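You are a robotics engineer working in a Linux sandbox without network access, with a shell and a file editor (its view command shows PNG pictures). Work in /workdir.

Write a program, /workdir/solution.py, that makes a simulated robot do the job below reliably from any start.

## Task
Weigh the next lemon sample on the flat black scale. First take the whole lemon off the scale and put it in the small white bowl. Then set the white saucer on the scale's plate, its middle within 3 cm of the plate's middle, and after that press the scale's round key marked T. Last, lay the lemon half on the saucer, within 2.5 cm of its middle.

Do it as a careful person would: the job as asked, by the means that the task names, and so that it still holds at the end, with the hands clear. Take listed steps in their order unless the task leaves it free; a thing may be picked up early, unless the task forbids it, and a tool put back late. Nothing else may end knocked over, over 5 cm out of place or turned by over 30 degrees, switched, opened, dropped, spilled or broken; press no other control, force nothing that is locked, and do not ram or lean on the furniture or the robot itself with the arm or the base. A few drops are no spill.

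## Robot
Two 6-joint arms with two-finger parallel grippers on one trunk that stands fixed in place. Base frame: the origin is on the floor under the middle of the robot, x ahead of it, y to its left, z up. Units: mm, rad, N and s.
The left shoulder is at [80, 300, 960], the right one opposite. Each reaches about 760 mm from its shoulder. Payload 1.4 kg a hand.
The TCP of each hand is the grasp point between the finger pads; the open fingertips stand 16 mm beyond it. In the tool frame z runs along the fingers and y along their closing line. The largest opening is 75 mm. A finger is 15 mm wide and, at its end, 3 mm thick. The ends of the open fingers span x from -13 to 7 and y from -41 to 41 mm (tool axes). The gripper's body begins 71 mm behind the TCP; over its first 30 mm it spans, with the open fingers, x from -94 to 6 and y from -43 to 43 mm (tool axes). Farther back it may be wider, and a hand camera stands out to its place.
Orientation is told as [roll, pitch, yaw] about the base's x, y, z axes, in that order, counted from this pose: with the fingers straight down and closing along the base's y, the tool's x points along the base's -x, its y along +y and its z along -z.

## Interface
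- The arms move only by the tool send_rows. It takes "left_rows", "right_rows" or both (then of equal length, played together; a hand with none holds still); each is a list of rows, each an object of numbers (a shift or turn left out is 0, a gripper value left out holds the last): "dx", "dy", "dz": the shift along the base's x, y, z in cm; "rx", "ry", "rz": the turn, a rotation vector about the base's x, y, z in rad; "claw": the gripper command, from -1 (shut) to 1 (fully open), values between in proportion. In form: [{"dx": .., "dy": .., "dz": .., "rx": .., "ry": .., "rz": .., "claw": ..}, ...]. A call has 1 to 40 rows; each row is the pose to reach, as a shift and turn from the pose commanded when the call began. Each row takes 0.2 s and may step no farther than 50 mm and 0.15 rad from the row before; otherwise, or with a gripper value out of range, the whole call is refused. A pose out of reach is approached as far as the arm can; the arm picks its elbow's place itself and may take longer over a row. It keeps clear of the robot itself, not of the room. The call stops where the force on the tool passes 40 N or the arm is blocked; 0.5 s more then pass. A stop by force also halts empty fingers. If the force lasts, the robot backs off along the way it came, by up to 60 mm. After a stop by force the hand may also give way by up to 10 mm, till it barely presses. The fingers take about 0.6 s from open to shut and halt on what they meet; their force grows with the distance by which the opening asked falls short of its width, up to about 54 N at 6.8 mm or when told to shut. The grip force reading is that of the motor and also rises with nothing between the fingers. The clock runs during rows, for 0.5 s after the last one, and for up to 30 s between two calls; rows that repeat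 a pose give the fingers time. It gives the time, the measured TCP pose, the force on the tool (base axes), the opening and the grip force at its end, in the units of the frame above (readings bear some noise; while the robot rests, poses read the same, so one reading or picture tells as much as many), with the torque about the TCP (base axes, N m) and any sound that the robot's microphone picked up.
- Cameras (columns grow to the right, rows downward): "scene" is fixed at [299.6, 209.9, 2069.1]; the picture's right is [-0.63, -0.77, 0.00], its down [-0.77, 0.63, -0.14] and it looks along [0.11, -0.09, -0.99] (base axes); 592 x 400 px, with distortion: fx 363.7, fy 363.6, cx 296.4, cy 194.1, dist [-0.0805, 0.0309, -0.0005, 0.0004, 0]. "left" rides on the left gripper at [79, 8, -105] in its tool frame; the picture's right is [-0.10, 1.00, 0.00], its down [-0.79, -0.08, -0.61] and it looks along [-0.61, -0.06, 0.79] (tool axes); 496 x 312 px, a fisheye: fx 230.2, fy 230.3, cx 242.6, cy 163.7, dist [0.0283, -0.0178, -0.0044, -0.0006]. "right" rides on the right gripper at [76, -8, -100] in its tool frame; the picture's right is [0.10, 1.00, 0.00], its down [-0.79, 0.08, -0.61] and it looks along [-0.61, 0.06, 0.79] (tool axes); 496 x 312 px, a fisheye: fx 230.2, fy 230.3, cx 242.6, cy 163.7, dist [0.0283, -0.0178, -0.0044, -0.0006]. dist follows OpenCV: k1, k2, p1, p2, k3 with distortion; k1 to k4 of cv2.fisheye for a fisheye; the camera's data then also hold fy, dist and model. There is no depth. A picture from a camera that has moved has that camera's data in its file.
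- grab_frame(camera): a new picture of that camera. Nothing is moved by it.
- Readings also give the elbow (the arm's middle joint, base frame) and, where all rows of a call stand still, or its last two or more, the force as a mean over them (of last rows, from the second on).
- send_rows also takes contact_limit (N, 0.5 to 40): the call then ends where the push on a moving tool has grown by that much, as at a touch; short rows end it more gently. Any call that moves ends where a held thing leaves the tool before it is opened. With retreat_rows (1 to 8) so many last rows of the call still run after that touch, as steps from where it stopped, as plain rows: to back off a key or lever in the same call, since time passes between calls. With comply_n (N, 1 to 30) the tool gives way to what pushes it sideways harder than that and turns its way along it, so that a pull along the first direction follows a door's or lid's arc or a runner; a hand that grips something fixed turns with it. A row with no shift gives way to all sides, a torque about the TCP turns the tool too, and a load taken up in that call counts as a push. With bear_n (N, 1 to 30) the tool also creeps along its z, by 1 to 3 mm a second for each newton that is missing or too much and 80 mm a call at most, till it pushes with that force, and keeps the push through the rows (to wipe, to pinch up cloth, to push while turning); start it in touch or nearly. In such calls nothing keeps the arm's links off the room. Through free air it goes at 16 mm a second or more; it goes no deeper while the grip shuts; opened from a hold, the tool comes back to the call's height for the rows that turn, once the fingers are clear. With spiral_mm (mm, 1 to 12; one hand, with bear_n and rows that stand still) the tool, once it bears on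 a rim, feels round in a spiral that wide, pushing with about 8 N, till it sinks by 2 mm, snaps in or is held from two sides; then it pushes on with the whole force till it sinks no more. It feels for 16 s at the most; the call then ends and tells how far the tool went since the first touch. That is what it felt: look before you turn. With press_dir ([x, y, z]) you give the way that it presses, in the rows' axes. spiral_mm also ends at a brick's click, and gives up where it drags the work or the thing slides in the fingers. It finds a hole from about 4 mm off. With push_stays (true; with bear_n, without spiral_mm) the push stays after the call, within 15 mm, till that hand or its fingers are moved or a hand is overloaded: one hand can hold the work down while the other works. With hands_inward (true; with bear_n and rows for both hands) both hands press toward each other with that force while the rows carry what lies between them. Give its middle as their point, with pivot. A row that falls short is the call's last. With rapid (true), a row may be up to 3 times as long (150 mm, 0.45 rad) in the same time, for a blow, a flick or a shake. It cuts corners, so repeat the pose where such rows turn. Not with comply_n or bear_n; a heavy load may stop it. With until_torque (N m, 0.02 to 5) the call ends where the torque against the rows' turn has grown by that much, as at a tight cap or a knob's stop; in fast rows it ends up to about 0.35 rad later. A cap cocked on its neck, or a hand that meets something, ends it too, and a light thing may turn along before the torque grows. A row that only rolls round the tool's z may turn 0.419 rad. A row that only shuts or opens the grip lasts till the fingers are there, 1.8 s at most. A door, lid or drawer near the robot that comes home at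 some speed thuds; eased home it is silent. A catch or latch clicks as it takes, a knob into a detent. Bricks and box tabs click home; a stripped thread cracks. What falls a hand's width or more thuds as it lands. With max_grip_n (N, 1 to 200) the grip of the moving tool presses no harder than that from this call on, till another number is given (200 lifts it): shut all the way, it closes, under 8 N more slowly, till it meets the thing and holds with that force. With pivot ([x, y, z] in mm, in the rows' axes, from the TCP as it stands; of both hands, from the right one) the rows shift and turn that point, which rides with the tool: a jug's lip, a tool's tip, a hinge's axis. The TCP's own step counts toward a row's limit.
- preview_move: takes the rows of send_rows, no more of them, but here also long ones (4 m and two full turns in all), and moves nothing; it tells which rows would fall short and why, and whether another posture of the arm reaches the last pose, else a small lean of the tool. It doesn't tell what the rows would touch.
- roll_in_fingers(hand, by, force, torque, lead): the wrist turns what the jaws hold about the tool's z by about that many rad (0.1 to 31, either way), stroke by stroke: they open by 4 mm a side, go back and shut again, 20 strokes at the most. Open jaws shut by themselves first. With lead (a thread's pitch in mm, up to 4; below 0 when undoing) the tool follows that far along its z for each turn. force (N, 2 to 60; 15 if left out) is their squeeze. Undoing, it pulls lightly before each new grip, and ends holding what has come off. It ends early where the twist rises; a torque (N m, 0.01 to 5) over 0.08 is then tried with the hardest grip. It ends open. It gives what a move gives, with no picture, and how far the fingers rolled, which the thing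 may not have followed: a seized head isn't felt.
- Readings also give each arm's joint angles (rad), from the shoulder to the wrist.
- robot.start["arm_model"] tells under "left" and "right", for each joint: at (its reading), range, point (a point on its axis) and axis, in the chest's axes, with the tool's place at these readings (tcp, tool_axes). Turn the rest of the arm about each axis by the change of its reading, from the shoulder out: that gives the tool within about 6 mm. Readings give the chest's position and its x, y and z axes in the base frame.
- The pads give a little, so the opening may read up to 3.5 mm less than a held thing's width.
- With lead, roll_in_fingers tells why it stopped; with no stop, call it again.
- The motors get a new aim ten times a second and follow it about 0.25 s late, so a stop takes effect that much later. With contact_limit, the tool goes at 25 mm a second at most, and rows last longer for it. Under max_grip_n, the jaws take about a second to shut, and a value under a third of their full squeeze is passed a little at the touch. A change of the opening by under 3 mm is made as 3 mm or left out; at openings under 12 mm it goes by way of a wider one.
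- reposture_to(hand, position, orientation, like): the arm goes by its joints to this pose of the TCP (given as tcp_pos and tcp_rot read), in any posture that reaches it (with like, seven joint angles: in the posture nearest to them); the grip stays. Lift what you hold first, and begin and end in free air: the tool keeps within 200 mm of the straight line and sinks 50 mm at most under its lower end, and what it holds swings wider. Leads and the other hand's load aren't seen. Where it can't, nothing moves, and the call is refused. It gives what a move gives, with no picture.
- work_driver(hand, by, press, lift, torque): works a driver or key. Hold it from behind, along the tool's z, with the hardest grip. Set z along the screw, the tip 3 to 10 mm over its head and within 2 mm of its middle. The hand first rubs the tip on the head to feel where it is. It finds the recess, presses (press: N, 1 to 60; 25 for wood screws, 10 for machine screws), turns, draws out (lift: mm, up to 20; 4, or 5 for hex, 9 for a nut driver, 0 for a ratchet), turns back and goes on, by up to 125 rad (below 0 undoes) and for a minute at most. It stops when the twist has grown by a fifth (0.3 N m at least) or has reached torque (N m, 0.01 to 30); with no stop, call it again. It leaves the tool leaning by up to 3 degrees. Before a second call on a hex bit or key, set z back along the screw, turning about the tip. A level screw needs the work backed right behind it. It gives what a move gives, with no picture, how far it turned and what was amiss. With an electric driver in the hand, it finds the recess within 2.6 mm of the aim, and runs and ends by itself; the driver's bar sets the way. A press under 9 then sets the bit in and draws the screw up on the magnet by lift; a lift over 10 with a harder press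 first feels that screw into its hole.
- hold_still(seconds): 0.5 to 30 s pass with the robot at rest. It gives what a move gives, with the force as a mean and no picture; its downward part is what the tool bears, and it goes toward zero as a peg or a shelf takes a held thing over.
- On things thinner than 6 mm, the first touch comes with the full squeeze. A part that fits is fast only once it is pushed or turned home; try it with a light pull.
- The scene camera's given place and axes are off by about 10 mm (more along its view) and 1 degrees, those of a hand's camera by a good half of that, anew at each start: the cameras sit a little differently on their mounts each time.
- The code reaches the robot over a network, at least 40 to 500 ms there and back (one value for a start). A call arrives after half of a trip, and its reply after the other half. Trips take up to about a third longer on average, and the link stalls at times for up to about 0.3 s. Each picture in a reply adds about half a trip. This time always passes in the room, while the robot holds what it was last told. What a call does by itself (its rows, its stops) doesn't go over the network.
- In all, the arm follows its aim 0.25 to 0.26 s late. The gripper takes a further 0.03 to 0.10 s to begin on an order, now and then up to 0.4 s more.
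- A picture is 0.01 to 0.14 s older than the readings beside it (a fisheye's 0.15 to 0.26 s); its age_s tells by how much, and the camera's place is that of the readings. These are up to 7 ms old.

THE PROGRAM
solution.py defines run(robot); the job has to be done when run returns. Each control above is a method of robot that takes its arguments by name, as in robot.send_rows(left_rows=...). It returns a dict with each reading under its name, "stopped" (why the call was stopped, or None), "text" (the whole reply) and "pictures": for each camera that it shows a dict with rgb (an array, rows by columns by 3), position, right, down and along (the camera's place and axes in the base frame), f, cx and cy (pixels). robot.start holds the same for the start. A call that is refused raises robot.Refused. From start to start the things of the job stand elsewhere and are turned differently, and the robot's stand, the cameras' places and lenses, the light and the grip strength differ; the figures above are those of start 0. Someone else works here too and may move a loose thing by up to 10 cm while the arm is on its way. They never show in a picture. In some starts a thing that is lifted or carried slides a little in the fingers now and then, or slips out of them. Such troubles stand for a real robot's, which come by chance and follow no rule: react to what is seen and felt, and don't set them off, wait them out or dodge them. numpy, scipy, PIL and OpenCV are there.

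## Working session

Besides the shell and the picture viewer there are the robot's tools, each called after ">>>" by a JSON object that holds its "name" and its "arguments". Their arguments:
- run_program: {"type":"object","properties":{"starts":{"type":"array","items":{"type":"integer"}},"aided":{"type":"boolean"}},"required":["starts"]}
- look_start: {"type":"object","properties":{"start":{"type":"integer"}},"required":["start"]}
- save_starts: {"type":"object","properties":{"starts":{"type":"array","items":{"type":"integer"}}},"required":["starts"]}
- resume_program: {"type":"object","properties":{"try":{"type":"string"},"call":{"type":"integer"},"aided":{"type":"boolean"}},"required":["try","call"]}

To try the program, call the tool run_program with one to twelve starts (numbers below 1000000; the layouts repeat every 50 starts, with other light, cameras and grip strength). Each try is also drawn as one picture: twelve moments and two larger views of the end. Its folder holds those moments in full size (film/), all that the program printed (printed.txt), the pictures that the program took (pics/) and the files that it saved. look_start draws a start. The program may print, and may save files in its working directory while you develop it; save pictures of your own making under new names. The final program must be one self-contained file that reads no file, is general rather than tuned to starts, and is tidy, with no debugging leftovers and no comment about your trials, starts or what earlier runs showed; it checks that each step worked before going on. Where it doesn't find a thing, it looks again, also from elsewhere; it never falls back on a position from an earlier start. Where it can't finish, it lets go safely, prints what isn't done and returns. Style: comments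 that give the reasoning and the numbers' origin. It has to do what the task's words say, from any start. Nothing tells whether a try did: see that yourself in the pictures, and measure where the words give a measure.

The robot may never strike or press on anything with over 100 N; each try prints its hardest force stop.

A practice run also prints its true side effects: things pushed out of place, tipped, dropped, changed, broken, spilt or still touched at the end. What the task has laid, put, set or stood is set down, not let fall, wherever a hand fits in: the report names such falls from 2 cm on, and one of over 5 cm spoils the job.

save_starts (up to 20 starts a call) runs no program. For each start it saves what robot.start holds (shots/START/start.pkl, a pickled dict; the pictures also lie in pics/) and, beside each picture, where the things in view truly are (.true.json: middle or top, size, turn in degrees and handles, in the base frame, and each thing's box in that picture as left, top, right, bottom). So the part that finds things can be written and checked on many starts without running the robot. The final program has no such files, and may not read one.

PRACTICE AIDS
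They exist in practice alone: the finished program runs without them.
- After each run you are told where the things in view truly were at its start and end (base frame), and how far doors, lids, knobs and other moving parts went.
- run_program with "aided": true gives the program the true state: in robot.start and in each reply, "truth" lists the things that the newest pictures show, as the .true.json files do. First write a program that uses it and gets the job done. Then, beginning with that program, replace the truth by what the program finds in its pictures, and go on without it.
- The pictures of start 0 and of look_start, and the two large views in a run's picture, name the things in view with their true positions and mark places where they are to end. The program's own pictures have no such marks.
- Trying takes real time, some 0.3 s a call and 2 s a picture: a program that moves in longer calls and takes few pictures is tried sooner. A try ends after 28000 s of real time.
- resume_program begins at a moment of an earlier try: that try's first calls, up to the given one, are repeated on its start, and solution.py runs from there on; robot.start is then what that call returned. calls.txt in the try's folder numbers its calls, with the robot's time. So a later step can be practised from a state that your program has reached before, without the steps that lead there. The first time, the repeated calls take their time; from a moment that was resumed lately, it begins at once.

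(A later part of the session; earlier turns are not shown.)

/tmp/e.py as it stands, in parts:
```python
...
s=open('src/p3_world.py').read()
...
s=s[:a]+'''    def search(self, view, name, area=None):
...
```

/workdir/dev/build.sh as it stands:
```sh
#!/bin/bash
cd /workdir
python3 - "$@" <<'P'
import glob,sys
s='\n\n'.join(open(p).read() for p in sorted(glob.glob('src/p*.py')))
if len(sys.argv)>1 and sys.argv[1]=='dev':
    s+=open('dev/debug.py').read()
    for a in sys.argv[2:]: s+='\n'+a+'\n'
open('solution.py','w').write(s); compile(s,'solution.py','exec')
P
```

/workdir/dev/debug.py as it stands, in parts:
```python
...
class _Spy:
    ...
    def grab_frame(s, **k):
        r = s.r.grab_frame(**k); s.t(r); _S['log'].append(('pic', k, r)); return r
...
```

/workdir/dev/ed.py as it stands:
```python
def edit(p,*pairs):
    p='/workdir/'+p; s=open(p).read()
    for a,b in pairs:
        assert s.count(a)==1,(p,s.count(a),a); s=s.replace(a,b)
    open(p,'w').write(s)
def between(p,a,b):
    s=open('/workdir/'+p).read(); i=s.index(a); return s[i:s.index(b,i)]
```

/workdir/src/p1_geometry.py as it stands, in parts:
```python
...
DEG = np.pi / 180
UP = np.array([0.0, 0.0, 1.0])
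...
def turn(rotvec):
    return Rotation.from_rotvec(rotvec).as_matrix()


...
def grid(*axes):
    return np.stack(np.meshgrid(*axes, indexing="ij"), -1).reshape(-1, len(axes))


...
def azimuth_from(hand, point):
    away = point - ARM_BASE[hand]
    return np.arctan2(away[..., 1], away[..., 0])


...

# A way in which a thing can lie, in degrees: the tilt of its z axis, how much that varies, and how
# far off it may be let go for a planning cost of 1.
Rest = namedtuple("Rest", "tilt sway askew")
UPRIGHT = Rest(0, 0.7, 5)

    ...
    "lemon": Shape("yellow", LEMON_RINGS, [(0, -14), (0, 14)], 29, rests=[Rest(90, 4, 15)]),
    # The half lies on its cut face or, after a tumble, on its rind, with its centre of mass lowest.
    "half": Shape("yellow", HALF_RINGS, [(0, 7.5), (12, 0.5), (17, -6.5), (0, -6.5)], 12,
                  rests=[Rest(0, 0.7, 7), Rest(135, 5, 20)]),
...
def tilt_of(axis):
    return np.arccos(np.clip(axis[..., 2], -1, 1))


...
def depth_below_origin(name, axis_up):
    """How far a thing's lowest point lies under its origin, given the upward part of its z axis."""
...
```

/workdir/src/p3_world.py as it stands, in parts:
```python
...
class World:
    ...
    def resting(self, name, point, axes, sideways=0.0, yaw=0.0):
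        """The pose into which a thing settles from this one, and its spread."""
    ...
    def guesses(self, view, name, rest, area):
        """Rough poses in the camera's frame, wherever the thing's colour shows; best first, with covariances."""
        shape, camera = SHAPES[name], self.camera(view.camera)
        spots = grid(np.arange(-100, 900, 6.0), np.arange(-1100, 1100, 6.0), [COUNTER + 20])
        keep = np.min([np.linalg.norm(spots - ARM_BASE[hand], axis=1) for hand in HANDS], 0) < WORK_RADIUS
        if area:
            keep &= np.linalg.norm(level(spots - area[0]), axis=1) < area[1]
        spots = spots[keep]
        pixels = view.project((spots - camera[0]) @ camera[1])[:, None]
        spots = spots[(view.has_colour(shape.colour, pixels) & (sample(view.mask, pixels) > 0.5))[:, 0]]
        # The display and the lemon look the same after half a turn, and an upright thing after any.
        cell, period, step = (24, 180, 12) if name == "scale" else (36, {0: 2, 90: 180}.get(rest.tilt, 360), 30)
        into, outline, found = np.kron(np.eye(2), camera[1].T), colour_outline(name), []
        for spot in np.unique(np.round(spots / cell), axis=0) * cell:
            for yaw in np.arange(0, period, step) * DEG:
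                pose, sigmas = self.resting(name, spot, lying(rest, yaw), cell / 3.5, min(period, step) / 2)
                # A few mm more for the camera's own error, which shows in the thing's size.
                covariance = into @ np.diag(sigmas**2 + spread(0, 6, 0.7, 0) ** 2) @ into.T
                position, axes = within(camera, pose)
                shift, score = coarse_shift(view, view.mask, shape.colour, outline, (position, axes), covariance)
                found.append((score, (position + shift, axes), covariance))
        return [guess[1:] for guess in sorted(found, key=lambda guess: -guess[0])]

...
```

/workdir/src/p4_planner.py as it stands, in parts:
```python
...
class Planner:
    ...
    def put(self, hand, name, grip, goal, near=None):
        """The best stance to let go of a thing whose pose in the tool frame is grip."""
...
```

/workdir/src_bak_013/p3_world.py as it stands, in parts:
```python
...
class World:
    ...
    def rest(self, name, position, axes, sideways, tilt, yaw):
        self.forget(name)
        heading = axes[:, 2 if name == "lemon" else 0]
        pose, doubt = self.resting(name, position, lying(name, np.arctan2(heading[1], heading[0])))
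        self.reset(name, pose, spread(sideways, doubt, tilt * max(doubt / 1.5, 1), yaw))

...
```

>>> {"name": "run_program", "arguments": {"starts": [106,208,311,415,518,622]}}

```text
start 106: the program ran to its end; ended at 246 s after 111 calls; force stops 0; side effects: none; picture: runs/022_start106/film.png
truly, at the start (base frame, mm): lemon middle [646.0, -159.0, 966.0]; sugar bowl middle [700.0, -370.0, 941.0], turned -90.0 degrees; saucer middle [503.0, 72.0, 930.0], turned -125.0 degrees; kitchen scale pan top [648.0, -150.0, 938.0], turned -90.0 degrees; kitchen scale tare button middle [544.0, -205.0, 939.0], slid to -0.0 (shut 0.0, open 2.0); lemon half middle [557.0, -366.0, 939.0], turned -72.0 degrees; blender start key middle [566.0, 280.0, 982.0], slid to -0.0 (shut 0.0, open 4.0); blender jar middle [663.0, 280.0, 1165.0], turned -90.0 degrees; spare blender jar middle [658.0, 495.0, 1015.0], turned -90.0 degrees; blender sound hood middle [666.0, 280.0, 1288.0], turned to -0.0 degrees (shut 0.0, open 95.0)
truly, at the end (base frame, mm): lemon middle [695.0, -371.0, 952.0]; sugar bowl middle [699.0, -371.0, 941.0], turned -90.0 degrees; saucer middle [648.0, -149.0, 948.0], turned -149.0 degrees; kitchen scale pan top [648.0, -150.0, 938.0], turned -90.0 degrees; kitchen scale tare button middle [544.0, -205.0, 939.0], slid to -0.0 (shut 0.0, open 2.0); lemon half middle [646.0, -148.0, 963.0], turned -57.0 degrees; blender start key middle [566.0, 280.0, 982.0], slid to -0.0 (shut 0.0, open 4.0); kitchen scale middle [630.0, -150.0, 929.0], turned -90.0 degrees; blender jar middle [663.0, 280.0, 1165.0], turned -90.0 degrees
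truly, parts that move: kitchen scale tare button slides from 0 (shut) to 2 (open) mm: -0 at the start, -0 to 2 on the way, -0 at the end; blender start key slides from 0 (shut) to 4 (open) mm: -0 at the start, -0 to -0 on the way, -0 at the end; blender sound hood turns from 0 (shut) to 95 (open) degrees: -0 at the start, -0 to -0 on the way, -0 at the end
Setback: the saucer is not as it was.

start 208: the program ran to its end; ended at 222 s after 94 calls; force stops 0; side effects: none; picture: runs/022_start208/film.png
truly, at the start (base frame, mm): lemon middle [596.0, -9.0, 966.0]; sugar bowl middle [655.0, -291.0, 941.0], turned -118.0 degrees; saucer middle [541.0, 224.0, 930.0], turned -27.0 degrees; kitchen scale pan top [598.0, 0.0, 938.0], turned -90.0 degrees; kitchen scale tare button middle [494.0, -55.0, 939.0], slid to -0.0 (shut 0.0, open 2.0); lemon half middle [538.0, -235.0, 939.0], turned 66.0 degrees; blender start key middle [616.0, 480.0, 982.0], slid to -0.0 (shut 0.0, open 4.0); soy drink carton middle [522.0, 349.0, 602.0], turned -90.0 degrees; whole milk carton middle [522.0, 237.0, 602.0], turned -89.0 degrees; cold brew bottle middle [523.0, -316.0, 573.0], turned -91.0 degrees; oat drink carton middle [520.0, 461.0, 602.0], turned -91.0 degrees; cold brew bottle middle [522.0, -224.0, 573.0], turned -89.0 degrees; oat drink carton middle [520.0, 126.0, 602.0], turned -91.0 degrees; cold brew bottle middle [523.0, -410.0, 573.0], turned -89.0 degrees; bottle fridge door middle [410.0, -272.0, 490.0], turned to 0.0 degrees (shut 0.0, open 100.0); kitchen scale middle [580.0, 0.0, 929.0], turned -90.0 degrees
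truly, at the end (base frame, mm): lemon middle [650.0, -292.0, 952.0]; sugar bowl middle [654.0, -293.0, 941.0], turned -116.0 degrees; saucer middle [600.0, -2.0, 948.0], turned -47.0 degrees; kitchen scale pan top [598.0, 0.0, 938.0], turned -90.0 degrees; kitchen scale tare button middle [494.0, -55.0, 939.0], slid to -0.0 (shut 0.0, open 2.0); lemon half middle [596.0, -2.0, 963.0], turned 102.0 degrees; blender start key middle [616.0, 480.0, 982.0], slid to -0.0 (shut 0.0, open 4.0)
truly, parts that move: kitchen scale tare button slides from 0 (shut) to 2 (open) mm: -0 at the start, -0 to 1.9 on the way, -0 at the end; blender start key slides from 0 (shut) to 4 (open) mm: -0 at the start, -0 to -0 on the way, -0 at the end; bottle fridge door turns from 0 (shut) to 100 (open) degrees: 0 at the start, 0 to 0 on the way, 0 at the end; kettle lid turns from 0 (shut) to 82 (open) degrees: -0 at the start, -0 to -0 on the way, -0 at the end

start 311: the program ran to its end; ended at 759 s after 265 calls; force stops 0; side effects: none; picture: runs/022_start311/film.png
truly, at the start (base frame, mm): lemon middle [521.0, -534.0, 966.0]; sugar bowl middle [410.0, -721.0, 941.0], turned -135.0 degrees; saucer middle [593.0, -286.0, 930.0], turned 98.0 degrees; kitchen scale pan top [529.0, -529.0, 938.0], turned -135.0 degrees; kitchen scale tare button middle [416.0, -494.0, 939.0], slid to -0.0 (shut 0.0, open 2.0); lemon half middle [260.0, -605.0, 939.0], turned 99.0 degrees; kitchen scale middle [516.0, -516.0, 929.0], turned -135.0 degrees
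truly, at the end (base frame, mm): lemon middle [406.0, -720.0, 953.0]; sugar bowl middle [410.0, -721.0, 941.0], turned -135.0 degrees; saucer middle [526.0, -532.0, 948.0], turned 78.0 degrees; kitchen scale pan top [529.0, -529.0, 938.0], turned -135.0 degrees; kitchen scale tare button middle [416.0, -494.0, 939.0], slid to -0.0 (shut 0.0, open 2.0); lemon half middle [521.0, -532.0, 963.0], turned 53.0 degrees; kitchen scale middle [516.0, -516.0, 929.0], turned -135.0 degrees
truly, parts that move: kitchen scale tare button slides from 0 (shut) to 2 (open) mm: -0 at the start, -0 to 2 on the way, -0 at the end; blender start key slides from 0 (shut) to 4 (open) mm: -0 at the start, -0 to -0 on the way, -0 at the end; kettle lid turns from 0 (shut) to 82 (open) degrees: -0 at the start, -0 to -0 on the way, -0 at the end
Setback: the half is not as it was.
Setback: the right arm was stopped: stopped in row 10 (right hand): the held thing left the tool; the commanded pose is now the measured one.
Setback: the half is not as it was.
Setback: the half cannot be taken as planned.
Setback: the half cannot be taken as planned.
Setback: the half cannot be taken as planned.
Setback: the half cannot be taken as planned.
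Setback: the half cannot be taken as planned.
Setback: the half cannot be taken as planned.
Setback: the half cannot be taken as planned.
Setback: the half cannot be taken as planned.
Setback: the half cannot be taken as planned.
Setback: the half cannot be taken as planned.
Setback: the half cannot be taken as planned.
Setback: the half is not as it was.

start 415: the program ran to its end; ended at 227 s after 96 calls; force stops 0; side effects: none; picture: runs/022_start415/film.png
truly, at the start (base frame, mm): lemon middle [567.0, -509.0, 966.0]; sugar bowl middle [456.0, -697.0, 941.0], turned -135.0 degrees; saucer middle [629.0, -150.0, 930.0], turned -155.0 degrees; kitchen scale pan top [575.0, -504.0, 938.0], turned -135.0 degrees; kitchen scale tare button middle [462.0, -469.0, 939.0], slid to -0.0 (shut 0.0, open 2.0); lemon half middle [252.0, -619.0, 939.0], turned 104.0 degrees; kitchen scale middle [562.0, -491.0, 929.0], turned -135.0 degrees
truly, at the end (base frame, mm): lemon middle [454.0, -698.0, 953.0]; sugar bowl middle [456.0, -696.0, 941.0], turned -135.0 degrees; saucer middle [573.0, -507.0, 948.0], turned -177.0 degrees; kitchen scale pan top [575.0, -504.0, 938.0], turned -135.0 degrees; kitchen scale tare button middle [462.0, -469.0, 939.0], slid to -0.0 (shut 0.0, open 2.0); lemon half middle [572.0, -503.0, 963.0], turned 142.0 degrees; kitchen scale middle [562.0, -491.0, 929.0], turned -135.0 degrees
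truly, parts that move: kitchen scale tare button slides from 0 (shut) to 2 (open) mm: -0 at the start, -0 to 2 on the way, -0 at the end; blender start key slides from 0 (shut) to 4 (open) mm: -0 at the start, -0 to -0 on the way, -0 at the end

start 518: the program ran to its end; ended at 215 s after 93 calls; force stops 0; side effects: none; picture: runs/022_start518/film.png
truly, at the start (base frame, mm): lemon middle [647.0, 41.0, 966.0]; sugar bowl middle [594.0, -233.0, 941.0], turned 124.0 degrees; saucer middle [516.0, 296.0, 930.0], turned 175.0 degrees; kitchen scale pan top [649.0, 50.0, 938.0], turned -90.0 degrees; kitchen scale tare button middle [545.0, -5.0, 939.0], slid to -0.0 (shut 0.0, open 2.0); lemon half middle [449.0, -26.0, 939.0], turned -60.0 degrees; blender start key middle [566.0, 480.0, 982.0], slid to -0.0 (shut 0.0, open 4.0); kitchen scale middle [631.0, 50.0, 929.0], turned -90.0 degrees; blender jar middle [663.0, 480.0, 1165.0], turned -90.0 degrees
truly, at the end (base frame, mm): lemon middle [588.0, -240.0, 953.0]; sugar bowl middle [593.0, -237.0, 941.0], turned 129.0 degrees; saucer middle [661.0, 55.0, 948.0], turned 167.0 degrees; kitchen scale pan top [649.0, 50.0, 938.0], turned -90.0 degrees; kitchen scale tare button middle [545.0, -5.0, 939.0], slid to -0.0 (shut 0.0, open 2.0); lemon half middle [658.0, 59.0, 963.0], turned -57.0 degrees; blender start key middle [566.0, 480.0, 982.0], slid to -0.0 (shut 0.0, open 4.0)
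truly, parts that move: kitchen scale tare button slides from 0 (shut) to 2 (open) mm: -0 at the start, -0 to 2 on the way, -0 at the end; blender start key slides from 0 (shut) to 4 (open) mm: -0 at the start, -0 to -0 on the way, -0 at the end; kettle lid turns from 0 (shut) to 82 (open) degrees: -0 at the start, -0 to -0 on the way, -0 at the end; blender sound hood turns from 0 (shut) to 95 (open) degrees: -0 at the start, -0 to -0 on the way, -0 at the end

start 622: the program ran to its end; ended at 253 s after 96 calls; force stops 0; side effects: none; picture: runs/022_start622/film.png
truly, at the start (base frame, mm): lemon middle [617.0, -9.0, 966.0]; sugar bowl middle [671.0, -220.0, 941.0], turned -90.0 degrees; saucer middle [543.0, 206.0, 930.0], turned 67.0 degrees; kitchen scale pan top [619.0, 0.0, 938.0], turned -90.0 degrees; kitchen scale tare button middle [515.0, -55.0, 939.0], slid to -0.0 (shut 0.0, open 2.0); lemon half middle [560.0, -223.0, 939.0], turned -123.0 degrees; blender start key middle [516.0, 430.0, 982.0], slid to -0.0 (shut 0.0, open 4.0); blender jar middle [613.0, 430.0, 1165.0], turned -90.0 degrees; blender sound hood middle [616.0, 430.0, 1288.0], turned to -0.0 degrees (shut 0.0, open 95.0); kitchen scale middle [601.0, 0.0, 929.0], turned -90.0 degrees
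truly, at the end (base frame, mm): lemon middle [665.0, -221.0, 953.0]; sugar bowl middle [671.0, -221.0, 941.0], turned -90.0 degrees; saucer middle [618.0, -1.0, 948.0], turned 50.0 degrees; kitchen scale pan top [619.0, 0.0, 938.0], turned -90.0 degrees; kitchen scale tare button middle [515.0, -55.0, 939.0], slid to -0.0 (shut 0.0, open 2.0); lemon half middle [619.0, 0.0, 963.0], turned -108.0 degrees; blender start key middle [516.0, 430.0, 982.0], slid to -0.0 (shut 0.0, open 4.0); blender jar middle [613.0, 430.0, 1165.0], turned -90.0 degrees
truly, parts that move: kitchen scale tare button slides from 0 (shut) to 2 (open) mm: -0 at the start, -0 to 2 on the way, -0 at the end; blender start key slides from 0 (shut) to 4 (open) mm: -0 at the start, -0 to -0 on the way, -0 at the end; blender sound hood turns from 0 (shut) to 95 (open) degrees: -0 at the start, -0 to -0 on the way, -0 at the end
```

View /workdir/runs/022_start311/film.png

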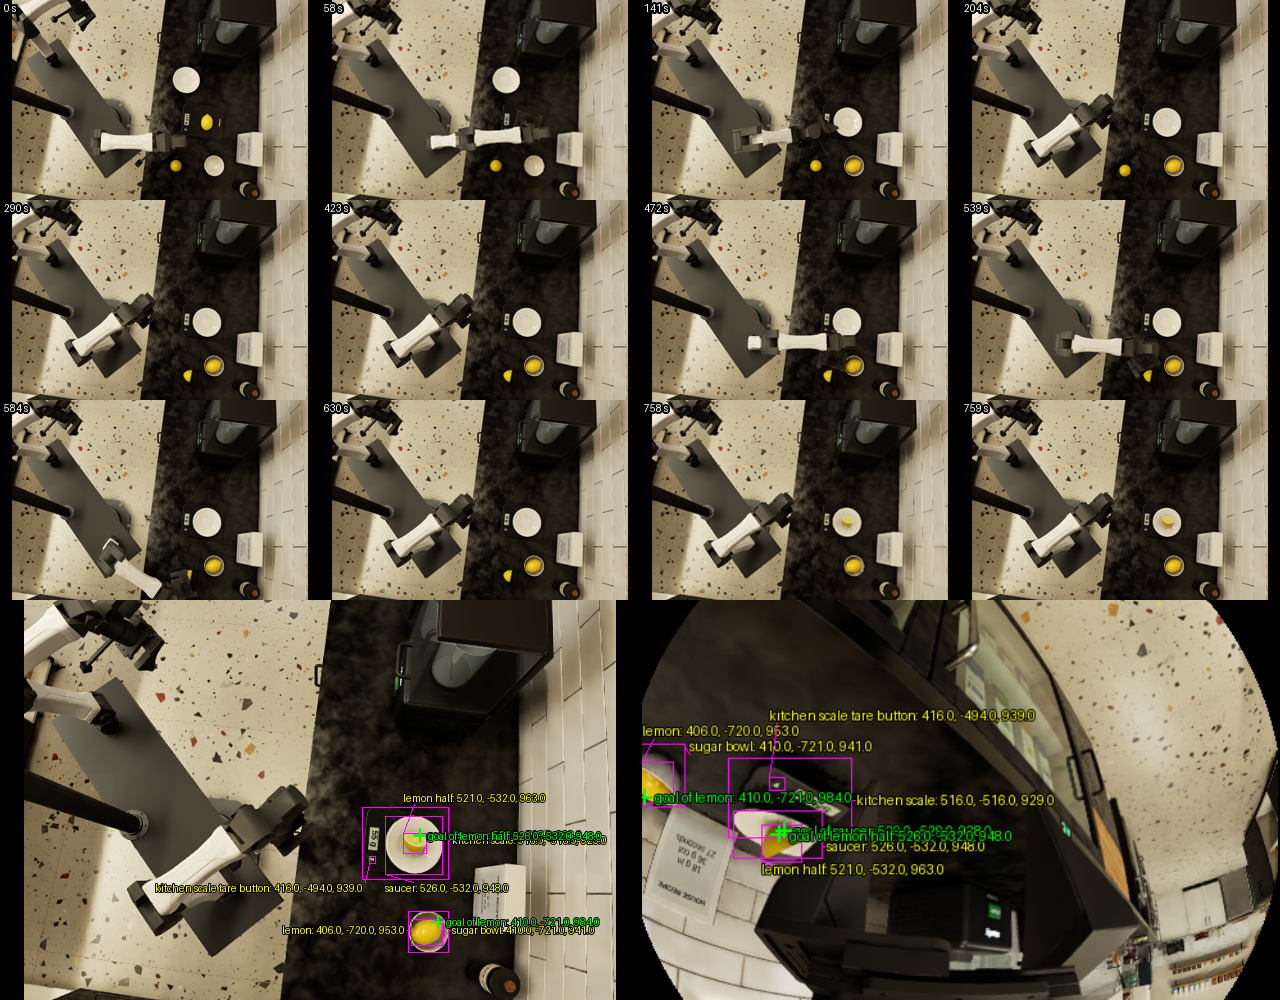

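```bash
cd /workdir && ls runs/022_start311 runs/022_start311/pics | head -20; ls runs/022_start311/pics | wc -l; sed -n 85,175p runs/022_start311/calls.txt | cut -c1-150
```

```text
runs/022_start311:
calls.txt
film
film.png
pics
printed.txt
solution.py

runs/022_start311/pics:
000_left.json
000_left.png
000_right.json
000_right.png
000_scene.json
000_scene.png
006_left.json
006_left.png
010_right.json
010_right.png
013_scene.json
222
85 197.9 s send_rows
86 203.5 s send_rows
87 203.6 s grab_frame
88 212.7 s send_rows
89 212.8 s grab_frame
90 215.8 s send_rows
91 215.9 s grab_frame
92 218.3 s send_rows
93 218.4 s grab_frame
94 220.6 s send_rows
95 220.7 s grab_frame
96 223.7 s send_rows
97 225.9 s send_rows
98 226.0 s grab_frame
99 229.3 s send_rows
100 230.4 s hold_still
101 232.2 s send_rows
102 235.0 s send_rows
103 243.0 s send_rows
104 243.1 s grab_frame
105 243.7 s grab_frame
106 244.0 s grab_frame
107 249.6 s send_rows
108 249.7 s grab_frame
109 259.1 s send_rows
110 261.0 s send_rows
111 261.1 s grab_frame
112 273.6 s grab_frame
113 279.3 s send_rows
114 288.1 s send_rows
115 289.9 s send_rows
116 290.0 s grab_frame
117 296.1 s send_rows
118 296.2 s grab_frame
119 299.8 s grab_frame
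120 302.7 s send_rows
121 302.8 s grab_frame
122 311.2 s grab_frame
123 312.7 s send_rows
124 315.8 s send_rows
125 321.1 s send_rows
126 321.2 s grab_frame
127 328.1 s send_rows
128 328.2 s grab_frame
129 331.9 s grab_frame
130 334.9 s send_rows
131 335.0 s grab_frame
132 342.9 s grab_frame
133 344.9 s send_rows
134 347.7 s send_rows
135 353.9 s send_rows
136 354.0 s grab_frame
137 362.9 s send_rows
138 363.0 s grab_frame
139 367.7 s grab_frame
140 370.7 s send_rows
141 370.8 s grab_frame
142 380.6 s grab_frame
143 382.2 s send_rows
144 385.2 s send_rows
145 393.4 s send_rows
146 393.5 s grab_frame
147 400.1 s send_rows
148 400.1 s grab_frame
149 403.1 s grab_frame
150 406.1 s send_rows
151 406.2 s grab_frame
152 412.8 s grab_frame
153 414.4 s send_rows
154 417.2 s send_rows
155 423.0 s send_rows
156 423.1 s grab_frame
157 429.1 s send_rows
158 429.2 s grab_frame
159 433.0 s grab_frame
160 436.4 s send_rows
161 436.5 s grab_frame
162 444.8 s grab_frame
163 446.3 s send_rows
164 449.3 s send_rows
165 454.7 s send_rows
166 454.8 s grab_frame
167 464.8 s send_rows
168 467.2 s send_rows
169 467.3 s grab_frame
170 472.1 s grab_frame
171 476.3 s send_rows
172 476.4 s grab_frame
173 483.9 s grab_frame
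174 485.5 s send_rows
175 488.7 s send_rows
```

```bash
cd /workdir && ls runs/022_start311/pics/*.png | sed 's/.*\///' | tr '\n' ' '; cat dev/show.py; P=runs/022_start311/pics; python3 dev/show.py v/a.png 1 3 $P/098_right.png $P/108_right.png $P/111_right.png $P/118_right.png $P/121_right.png $P/131_right.png $P/141_right.png $P/172_right.png $P/116_scene.png
```

```text
000_left.png 000_right.png 000_scene.png 006_left.png 010_right.png 013_scene.png 016_right.png 018_right.png 021_right.png 027_right.png 038_right.png 041_right.png 043_right.png 045_right.png 053_scene.png 056_right.png 058_right.png 060_right.png 063_right.png 069_right.png 072_right.png 074_right.png 076_right.png 077_scene.png 083_scene.png 085_right.png 087_right.png 097_right.png 099_scene.png 101_right.png 104_right.png 109_scene.png 111_right.png 114_right.png 116_right.png 118_right.png 121_right.png 129_scene.png 130_left.png 131_right.png 133_left.png 137_right.png 138_scene.png 143_scene.png 145_right.png 146_scene.png 148_right.png 149_scene.png 153_scene.png 155_right.png 156_scene.png 158_right.png 159_scene.png 163_scene.png 165_right.png 166_scene.png 168_right.png 169_scene.png 173_scene.png 175_right.png 176_scene.png 178_right.png 179_scene.png 183_scene.png 185_right.png 186_scene.png 188_right.png 189_scene.png 193_scene.png 196_right.png 197_scene.png 199_right.png 200_scene.png 205_scene.png 207_right.png 208_scene.png 210_right.png 211_scene.png 215_scene.png 217_right.png 218_scene.png 220_right.png 221_scene.png 225_scene.png 227_right.png 228_scene.png 230_right.png 231_scene.png 235_scene.png 237_right.png 238_scene.png 240_right.png 241_scene.png 245_scene.png 247_right.png 248_scene.png 250_right.png 251_scene.png 255_scene.png 258_right.png 261_scene.png 263_right.png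 265_right.png 267_right.png 272_right.png 273_scene.png 280_right.png 283_right.png 285_right.png 287_right.png 293_scene.png import sys,glob,cv2,numpy as np
# show.py out.png scale cols files...
out=sys.argv[1]; sc=float(sys.argv[2]); cols=int(sys.argv[3]); ims=[]
for f in sys.argv[4:]:
    im=cv2.imread(f); im=cv2.resize(im,None,fx=sc,fy=sc,interpolation=cv2.INTER_CUBIC if sc>=1 else cv2.INTER_AREA)
    cv2.putText(im,f.split('/')[-1][:-4],(4,14),0,0.5,(0,255,0),1); ims.append(im)
H=max(i.shape[0] for i in ims); W=max(i.shape[1] for i in ims)
ims=[cv2.copyMakeBorder(i,0,H-i.shape[0],0,W-i.shape[1],0) for i in ims]
while len(ims)%cols: ims.append(ims[0]*0)
cv2.imwrite(out,np.vstack([np.hstack(ims[i:i+cols]) for i in range(0,len(ims),cols)]))[ WARN:0@0.011] global loadsave.cpp:275 findDecoder imread_('runs/022_start311/pics/098_right.png'): can't open/read file: check file path/integrity
Traceback (most recent call last):
  File "/workdir/dev/show.py", line 5, in <module>
    im=cv2.imread(f); im=cv2.resize(im,None,fx=sc,fy=sc,interpolation=cv2.INTER_CUBIC if sc>=1 else cv2.INTER_AREA)
                         ~~~~~~~~~~^^^^^^^^^^^^^^^^^^^^^^^^^^^^^^^^^^^^^^^^^^^^^^^^^^^^^^^^^^^^^^^^^^^^^^^^^^^^^^^^
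cv2.error: OpenCV(4.12.0) /io/opencv/modules/imgproc/src/resize.cpp:4208: error: (-215:Assertion failed) !ssize.empty() in function 'resize'
```

```bash
cd /workdir && P=runs/022_start311/pics; python3 dev/show.py v/a.png 1 3 $P/118_right.png $P/121_right.png $P/131_right.png $P/137_right.png $P/145_right.png $P/148_right.png $P/210_right.png $P/263_right.png $P/272_right.png; python3 - <<'P'
import cv2,numpy as np
ims=[cv2.resize(cv2.imread('/workdir/runs/022_start311/pics/%s_scene.png'%i)[290:390,320:440],None,fx=4,fy=4,interpolation=cv2.INTER_CUBIC) for i in ('109','143','255')]
cv2.imwrite('/workdir/v/b.png',np.hstack(ims))
P
```

```text
(no output)
```

View /workdir/v/a.png

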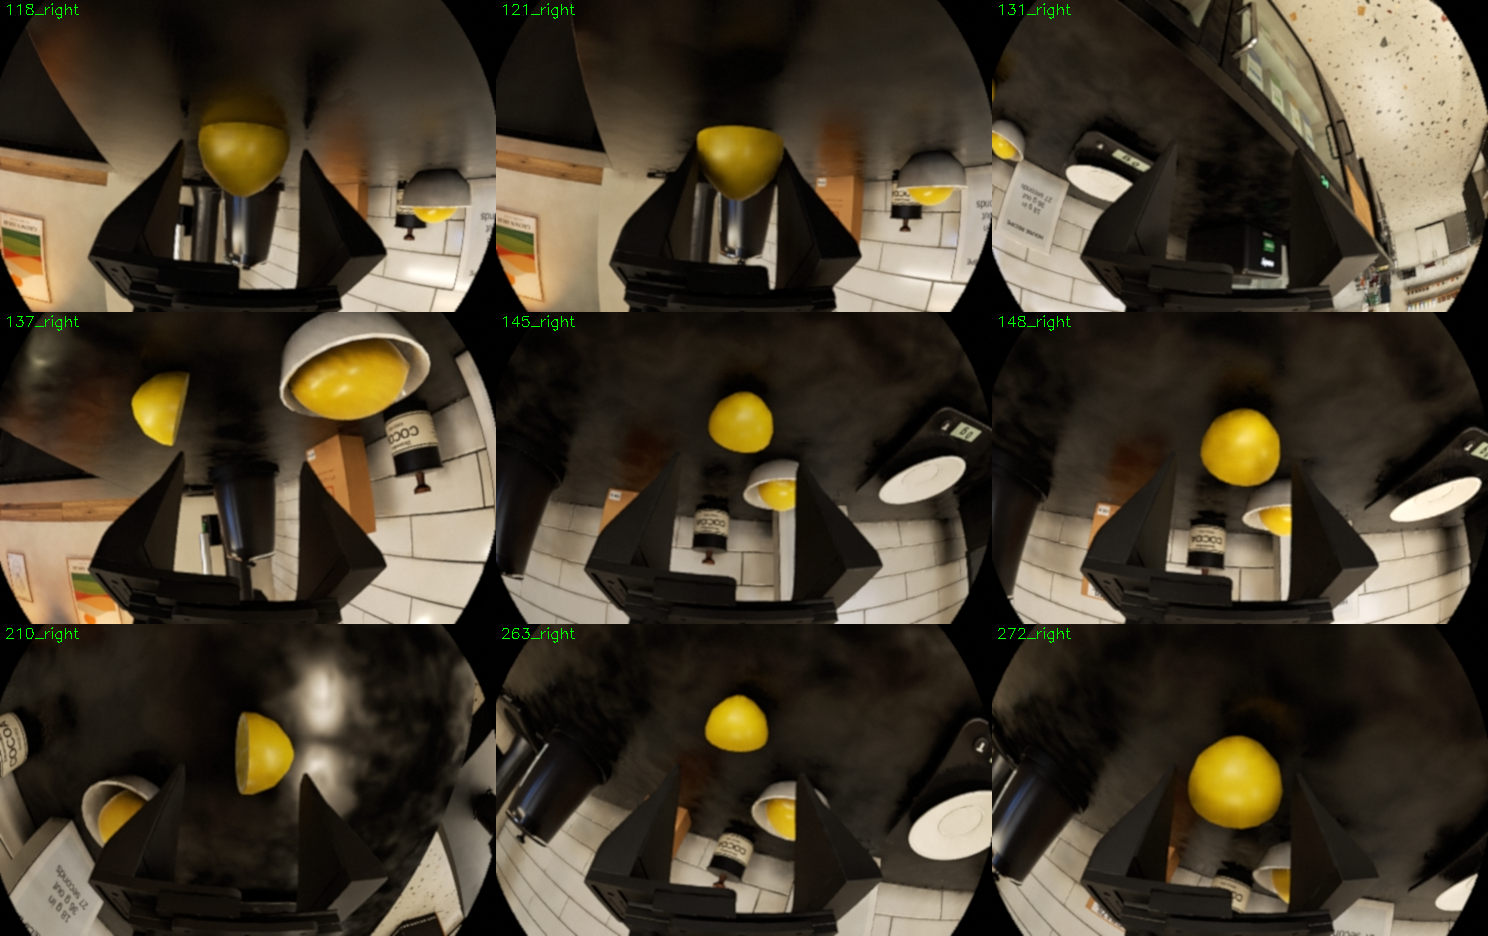

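View /workdir/v/b.png

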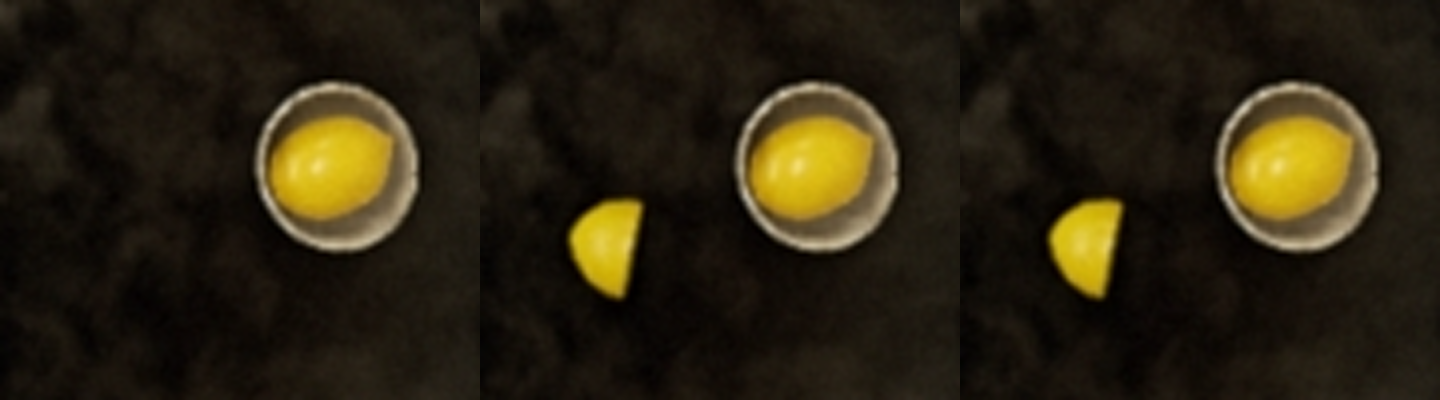

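```bash
cd /workdir && grep -n "rest\b\|rests\|Rest\|lying(" src/*.py | cut -c1-170; cat dev/snap.py; cat dev/t_rind2.py | head -30
```

```text
src/p1_geometry.py:173:Rest = namedtuple("Rest", "tilt sway askew")
src/p1_geometry.py:174:UPRIGHT = Rest(0, 0.7, 5)
src/p1_geometry.py:180:    A dish also has a floor, the height at which things rest in it, within a radius of its middle.
src/p1_geometry.py:183:    least_support = 0.62  # the share of its outline that has to show as edges; the rest may be in shade
src/p1_geometry.py:185:    def __init__(self, colour, hull, core, skin, rests=(UPRIGHT,), lit_from=-np.inf, floor=None, hollow=0.0):
src/p1_geometry.py:186:        self.colour, self.skin, self.rests, self.floor, self.hollow = colour, skin, rests, floor, hollow
src/p1_geometry.py:196:        nearest = np.inf
src/p1_geometry.py:199:            nearest = np.minimum(nearest, np.linalg.norm(flat - a - along[..., None] * (b - a), axis=-1))
src/p1_geometry.py:200:        return nearest - self.skin
src/p1_geometry.py:209:    colour, radius, height, rests = "white", 85.0, 18.0, (UPRIGHT._replace(sway=0.1),)
src/p1_geometry.py:232:    "lemon": Shape("yellow", LEMON_RINGS, [(0, -14), (0, 14)], 29, rests=[Rest(90, 4, 15)]),
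src/p1_geometry.py:235:                  rests=[Rest(0, 0.7, 7), Rest(135, 5, 20)]),
src/p1_geometry.py:245:def lying(rest, yaw):
src/p1_geometry.py:246:    return turn(yaw * UP) @ turn([0, rest.tilt * DEG, 0])
src/p1_geometry.py:253:def nearest_rest(name, axes):
src/p1_geometry.py:254:    return min(SHAPES[name].rests, key=lambda rest: abs(rest.tilt * DEG - tilt_of(axes[:, 2])))
src/p3_world.py:147:        rest = nearest_rest(name, axes)
src/p3_world.py:148:        heading = axes[:, 2 if rest.tilt else 0]
src/p3_world.py:150:        depth = 0 if name == "scale" else depth_below_origin(name, np.cos(rest.tilt * DEG))
src/p3_world.py:151:        pose = level(point) + (floor + depth) * UP, lying(rest, np.arctan2(heading[1], heading[0]))
src/p3_world.py:153:        return pose, spread(sideways, doubt, min(rest.sway * max(doubt / 1.3, 1), 12), yaw)
src/p3_world.py:181:        """The thing has left the fingers and rests within about doubt of where it was."""
src/p3_world.py:321:    def guesses(self, view, name, rest, area):
src/p3_world.py:332:        cell, period, step = (24, 180, 12) if name == "scale" else (36, {0: 2, 90: 180}.get(rest.tilt, 360), 30)
src/p3_world.py:336:                pose, sigmas = self.resting(name, spot, lying(rest, yaw), cell / 3.5, min(period, step) / 2)
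src/p3_world.py:349:        for rest, worth in zip(shape.rests, (1.0, 0.92)):
src/p3_world.py:350:            for pose, covariance in self.guesses(view, name, rest, area)[:14] if worth > best else []:
src/p3_world.py:364:        yaw_doubt = 15 if nearest_rest(name, axes).tilt else 6
src/p4_planner.py:157:        rest = nearest_rest(name, self.world.pose(name)[1])
src/p4_planner.py:158:        askew = ((tilt_of(axis) / DEG - rest.tilt) / rest.askew) ** 2
src/p4_planner.py:206:        scenery, legs, rest = self.scenery(), [], nearest_rest(name, self.world.pose(name)[1])
src/p4_planner.py:214:                there = self.world.resting(name, point, lying(rest, azimuth_from(taker, point)))[0]
src/p5_arms.py:31:        if reply["stopped"] or "out of reach" in reply["text"]:  # the command is now where the arm comes to rest
src/p6_job.py:12:# The job takes four to seven rounds of looking and doing one step; the rest are for mishaps.
exec(open('/workdir/dev/lib.py').read())
def snaps(*pre):
    for p in pre:
        for d in sorted(glob.glob('/workdir/runs/'+p+'*')):
            if not os.path.exists(d+'/snaps.pkl'): continue
            for s in pickle.load(open(d+'/snaps.pkl','rb')):
                s['run']=os.path.basename(d); yield s
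def world_of(s):
    W=World.__new__(World); W.__dict__.update(pickle.loads(s['world']))
    W.__dict__.setdefault('reach',dict.fromkeys(HANDS,UPPER_ARM+FOREARM))
    if s['run']<'014' and 'half' in W.anchor:
        p,A=W.own_pose('half'); W.anchor['half']=(p+18.5*A[:,2],A); W.state[W.slot['half']]=0
    return W
def view_of(s):
    W=world_of(s); return W,W.new_view(s['camera'],s['picture'])
exec(open('/workdir/dev/snap.py').read())
if len(sys.argv)>1: HALF_PITH=float(sys.argv[1])
_fo=fit_outline
def fit_outline(*a):
    global FIT; FIT=_fo(*a); return FIT
for s in snaps('020_start1','013_start19'):
    t=s['truth'].get('lemon half')
    if not t or t.get('tilt',0)<120: continue
    W,v=view_of(s)
    if 'half' in W.holder:
        r=W.track(v,'half')
    else:
        tb=s['truth'].get('kitchen scale tare button')
        r=W.search(v,'half',(W.place('half'),150))
    off=np.array([-16.5,3.7,-.3]) if s['run']=='020_start1' else 0
    ax=W.pose('half')[1][:,2]
    print(s['run'],s['i'],s['camera'],r,'(%.0f,%.0f)'%(100*FIT.seen,100*FIT.support),(W.place('half')-t['centre']-off).round(1),'tilt %.0f yaw %.0f'%(np.degrees(tilt_of(ax)),np.degrees(np.arctan2(ax[1],ax[0]))),t['yaw'])
```

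```bash
cd /workdir && cp -r src src_bak_022 && python3 - <<'P'
exec(open('dev/ed.py').read())
edit('src/p1_geometry.py',
("""# A way in which a thing can lie, in degrees: the tilt of its z axis, how much that varies, and how
# far off it may be let go for a planning cost of 1.
Rest = namedtuple("Rest", "tilt sway askew")
""","""# A way in which a thing can lie, in degrees: the tilt of its z axis, how much that sways, how far off
# it may be let go for a planning cost of 1, and how far to either side of that tilt it also stays put.
Rest = namedtuple("Rest", "tilt sway askew span", defaults=[0])
"""),
("""    # The half lies on its cut face or, after a tumble, on its rind, with its centre of mass lowest.
""","""    # The half lies on its cut face or, after a tumble, anywhere on its rind; at 135 its centre of mass is lowest.
"""),
("Rest(135, 5, 20)])","Rest(135, 7, 20, span=42)])"),
("""def lying(rest, yaw):
    return turn(yaw * UP) @ turn([0, rest.tilt * DEG, 0])
""","""def lying(degrees, yaw):
    return turn(yaw * UP) @ turn([0, degrees * DEG, 0])
"""),
("key=lambda rest: abs(rest.tilt * DEG - tilt_of(axes[:, 2])))","key=lambda rest: abs(rest.tilt - tilt_of(axes[:, 2]) / DEG) - rest.span)"))
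edit('src/p3_world.py',
("""        heading = axes[:, 2 if rest.tilt else 0]
""","""        tilt = np.clip(tilt_of(axes[:, 2]) / DEG, rest.tilt - rest.span, rest.tilt + rest.span)
        heading = axes[:, 2 if tilt else 0]
"""),
("depth_below_origin(name, np.cos(rest.tilt * DEG))","depth_below_origin(name, np.cos(tilt * DEG))"),
("lying(rest, np.arctan2(heading[1], heading[0]))","lying(tilt, np.arctan2(heading[1], heading[0]))"),
("""        into, outline, found =""","""        tilts = np.unique(rest.tilt + rest.span * np.array([-2, 0, 2]) / 3)
        into, outline, found ="""),
("""            for yaw in np.arange(0, period, step) * DEG:
                pose, sigmas = self.resting(name, spot, lying(rest, yaw),""","""            for tilt, yaw in grid(tilts, np.arange(0, period, step) * DEG):
                pose, sigmas = self.resting(name, spot, lying(tilt, yaw),"""),
("self.guesses(view, name, rest, area)[:14] if","self.guesses(view, name, rest, area)[:20] if"))
edit('src/p4_planner.py',("lying(rest, azimuth_from(taker, point))","lying(rest.tilt, azimuth_from(taker, point))"))
P
cat > dev/resume.py <<'P'
_run2 = run
def run(robot):
    class _R:
        def __init__(s, r):
            s.r = r; s.Refused = r.Refused
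            st = dict(r.hold_still(seconds=0.5)); pics = {}
            for c in ('left', 'right', 'scene'):
                g = r.grab_frame(camera=c); pics[c] = g['pictures'][c]
            st['pictures'] = pics; st['truth'] = g.get('truth'); s.start = st
        def __getattr__(s, n): return getattr(s.r, n)
    _run2(_R(robot))
P
dev/build.sh dev "MOST_ROUNDS = 8" "$(cat dev/resume.py)"; time python3 dev/t_rind2.py
```

```text
020_start1 32 scene True (100,79) [-3.5 -7.2 -0.3] tilt 138 yaw -75 -70.0
020_start1 33 right True (100,77) [ 9.6  7.1 -0.3] tilt 0 yaw 39 -70.0
020_start1 34 scene True (100,77) [-4.4 -4.8 -0.3] tilt 155 yaw -75 -70.0
020_start1 35 right False (100,61) [ 5.9  0.  -0.1] tilt 133 yaw 23 -70.0
020_start1 36 scene True (100,77) [-4.8 -5.3 -0.3] tilt 155 yaw -75 -70.0
020_start1 37 right True (100,82) [-0.4  1.2 -0.3] tilt 137 yaw 43 -70.0
020_start1 38 right True (100,89) [ 1.3  1.2 -0.3] tilt 137 yaw 41 -70.0
020_start1 39 right True (100,80) [ 2.4  1.7 -0.3] tilt 136 yaw 40 -70.0
020_start1 40 right False (100,27) [ 5.5  1.2 -0.3] tilt 131 yaw 27 -70.0
020_start1 41 scene False (7,0) [ 5.5  1.2 -0.3] tilt 131 yaw 27 -70.0
020_start1 42 right seen (79,84) [12.6  1.  -0.9] tilt 135 yaw 30 -67.0
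020_start1 43 right seen (71,80) [11.6 -1.8 -2.9] tilt 134 yaw 17 -81.0
020_start1 44 right seen (75,86) [11.8 -2.1 -2.6] tilt 135 yaw 17 -81.0
020_start1 45 right seen (77,81) [11.7 -1.9 -2.6] tilt 135 yaw 17 -81.0
020_start1 46 scene False (77,81) [16.2 -2.   0.1] tilt 135 yaw 16 -81.0
020_start1 47 left False (0,0) [16.2 -2.   0.1] tilt 135 yaw 16 -81.0
020_start1 48 right False (0,0) [16.2 -2.   0.1] tilt 135 yaw 16 -81.0
020_start1 49 left True (89,88) [22.6 -9.2 -2.2] tilt 131 yaw 7 -81.0
013_start19 41 scene True (100,91) [ -7.5 -15.3  -0.5] tilt 0 yaw -83 13.0
013_start19 42 left False (100,91) [ -7.6 -15.3  -0.5] tilt 0 yaw 128 13.0
013_start19 43 left False (100,91) [ -7.5 -15.3  -0.5] tilt 0 yaw 128 13.0
013_start19 44 left False (100,91) [ -7.5 -15.3  -0.5] tilt 0 yaw 128 13.0
013_start19 45 left False (100,91) [ -7.5 -15.3  -0.5] tilt 0 yaw 128 13.0
013_start19 46 left False (100,91) [ -7.5 -15.3  -0.5] tilt 0 yaw 128 13.0
013_start19 47 left False (14,0) [ -7.6 -15.3  -0.5] tilt 0 yaw 128 13.0
013_start19 48 left False (68,11) [ -7.6 -15.3  -0.5] tilt 0 yaw 128 13.0
013_start19 49 left False (73,15) [ -7.6 -15.3  -0.5] tilt 0 yaw 128 13.0
013_start19 50 scene True (100,91) [ -7.8 -15.   -0.5] tilt 0 yaw -72 13.0
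013_start19 51 right True (77,91) [ -3.4 -11.7  -0.7] tilt 136 yaw -48 13.0
013_start19 52 right True (100,62) [-4.1 -3.6 -0.3] tilt 136 yaw 39 13.0
013_start19 53 right False (91,76) [ -7.9 -15.   -0.5] tilt 0 yaw 138 13.0
013_start19 54 scene True (100,91) [ -8.  -14.9  -0.5] tilt 0 yaw -97 13.0
013_start19 55 right True (100,89) [ -4.2 -11.   -0.5] tilt 136 yaw -55 13.0
013_start19 56 scene True (100,91) [ -8.6 -14.8  -0.5] tilt 0 yaw 61 13.0
013_start19 57 right True (100,77) [ -5.4 -11.7  -0.4] tilt 135 yaw -55 13.0
013_start19 58 scene True (100,93) [ -9.5 -14.9  -0.5] tilt 0 yaw 66 13.0
013_start19 59 scene True (100,91) [ -7.9 -15.1  -0.5] tilt 0 yaw -79 13.0
013_start19 60 left True (100,71) [-20.2  -2.2   5.6] tilt 100 yaw 146 13.0
013_start19 61 scene False (38,100) [ -9.  -14.2  -0.6] tilt 0 yaw 73 13.0
013_start19 62 scene True (100,91) [ -7.9 -15.3  -0.5] tilt 0 yaw -17 13.0
013_start19 63 right True (100,86) [ -3.4 -11.3  -0.9] tilt 145 yaw -39 13.0
013_start19 64 scene True (100,89) [ -8.7 -15.2  -0.5] tilt 0 yaw 61 13.0
013_start19 65 right True (100,91) [ -4.6 -12.6  -0.2] tilt 133 yaw -61 13.0
013_start19 66 scene True (100,93) [ -9.2 -15.3  -0.5] tilt 0 yaw 53 13.0
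013_start19 67 scene True (100,91) [ -8.  -15.1  -0.5] tilt 0 yaw -30 13.0
013_start19 68 left True (100,73) [-4.4 -6.3 -0.7] tilt 137 yaw -87 13.0
013_start19 69 scene True (98,93) [ -9.2 -14.3  -0.5] tilt 0 yaw 66 13.0
013_start19 70 left True (100,88) [ -4.2 -11.   -0.5] tilt 134 yaw -55 13.0
013_start19 71 scene True (48,100) [ -9.4 -14.1  -0.5] tilt 0 yaw 71 13.0
013_start19 72 scene True (100,91) [ -8.  -14.9  -0.5] tilt 0 yaw -75 13.0
013_start19 73 right True (100,86) [ -3.9 -13.   -0.3] tilt 134 yaw -60 13.0
013_start19 74 scene True (100,91) [ -8.  -15.   -0.5] tilt 0 yaw -10 13.0
013_start19 75 right True (100,80) [ -4.2 -12.6  -0.3] tilt 134 yaw -60 13.0
013_start19 76 scene True (100,91) [ -8.1 -14.9  -0.5] tilt 0 yaw -31 13.0
013_start19 77 scene True (100,91) [ -8.  -15.   -0.5] tilt 0 yaw -42 13.0
013_start19 78 left True (100,75) [ -4.  -20.2  -0.9] tilt 158 yaw -32 13.0
013_start19 79 scene False (68,21) [ -8.1 -14.9  -0.6] tilt 0 yaw 49 13.0
013_start19 80 left True (100,89) [ -0.8 -30.3  -1.1] tilt 145 yaw -40 13.0
013_start19 81 scene False (66,27) [ -8.1 -14.9  -0.6] tilt 0 yaw 49 13.0
real	8m10.038s
user	7m52.672s
sys	0m42.495s
```

>>> {"name": "resume_program", "arguments": {"try": "022_start311", "call": 103, "aided": true}}

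```text
start 311: the program ran to its end; ended at 1391 s after 380 calls; force stops 0; side effects: lemon half was let fall 3 cm into its place; picture: runs/023_start311/film.png
truly, at the start (base frame, mm): lemon middle [521.0, -534.0, 966.0]; sugar bowl middle [410.0, -721.0, 941.0], turned -135.0 degrees; saucer middle [593.0, -286.0, 930.0], turned 98.0 degrees; kitchen scale pan top [529.0, -529.0, 938.0], turned -135.0 degrees; kitchen scale tare button middle [416.0, -494.0, 939.0], slid to -0.0 (shut 0.0, open 2.0); lemon half middle [260.0, -605.0, 939.0], turned 99.0 degrees; kitchen scale middle [516.0, -516.0, 929.0], turned -135.0 degrees
truly, at the end (base frame, mm): lemon middle [406.0, -720.0, 953.0]; sugar bowl middle [410.0, -721.0, 941.0], turned -135.0 degrees; saucer middle [526.0, -532.0, 948.0], turned 78.0 degrees; kitchen scale pan top [529.0, -529.0, 938.0], turned -135.0 degrees; kitchen scale tare button middle [416.0, -494.0, 939.0], slid to -0.0 (shut 0.0, open 2.0); lemon half middle [275.0, -675.0, 944.0], turned -15.0 degrees; kitchen scale middle [516.0, -516.0, 929.0], turned -135.0 degrees
truly, parts that move: kitchen scale tare button slides from 0 (shut) to 2 (open) mm: -0 at the start, -0 to 2 on the way, -0 at the end; blender start key slides from 0 (shut) to 4 (open) mm: -0 at the start, -0 to -0 on the way, -0 at the end
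Setback: cannot see the scale.
Setback: cannot see the scale.
Setback: cannot see the scale.
Setback: cannot see the scale.
Setback: cannot see the scale.
Setback: cannot see the scale.
Setback: cannot see the scale.
Setback: cannot see the scale.
Not done: the saucer onto the scale's plate; pressing the key marked T; the lemon half onto the saucer.
```

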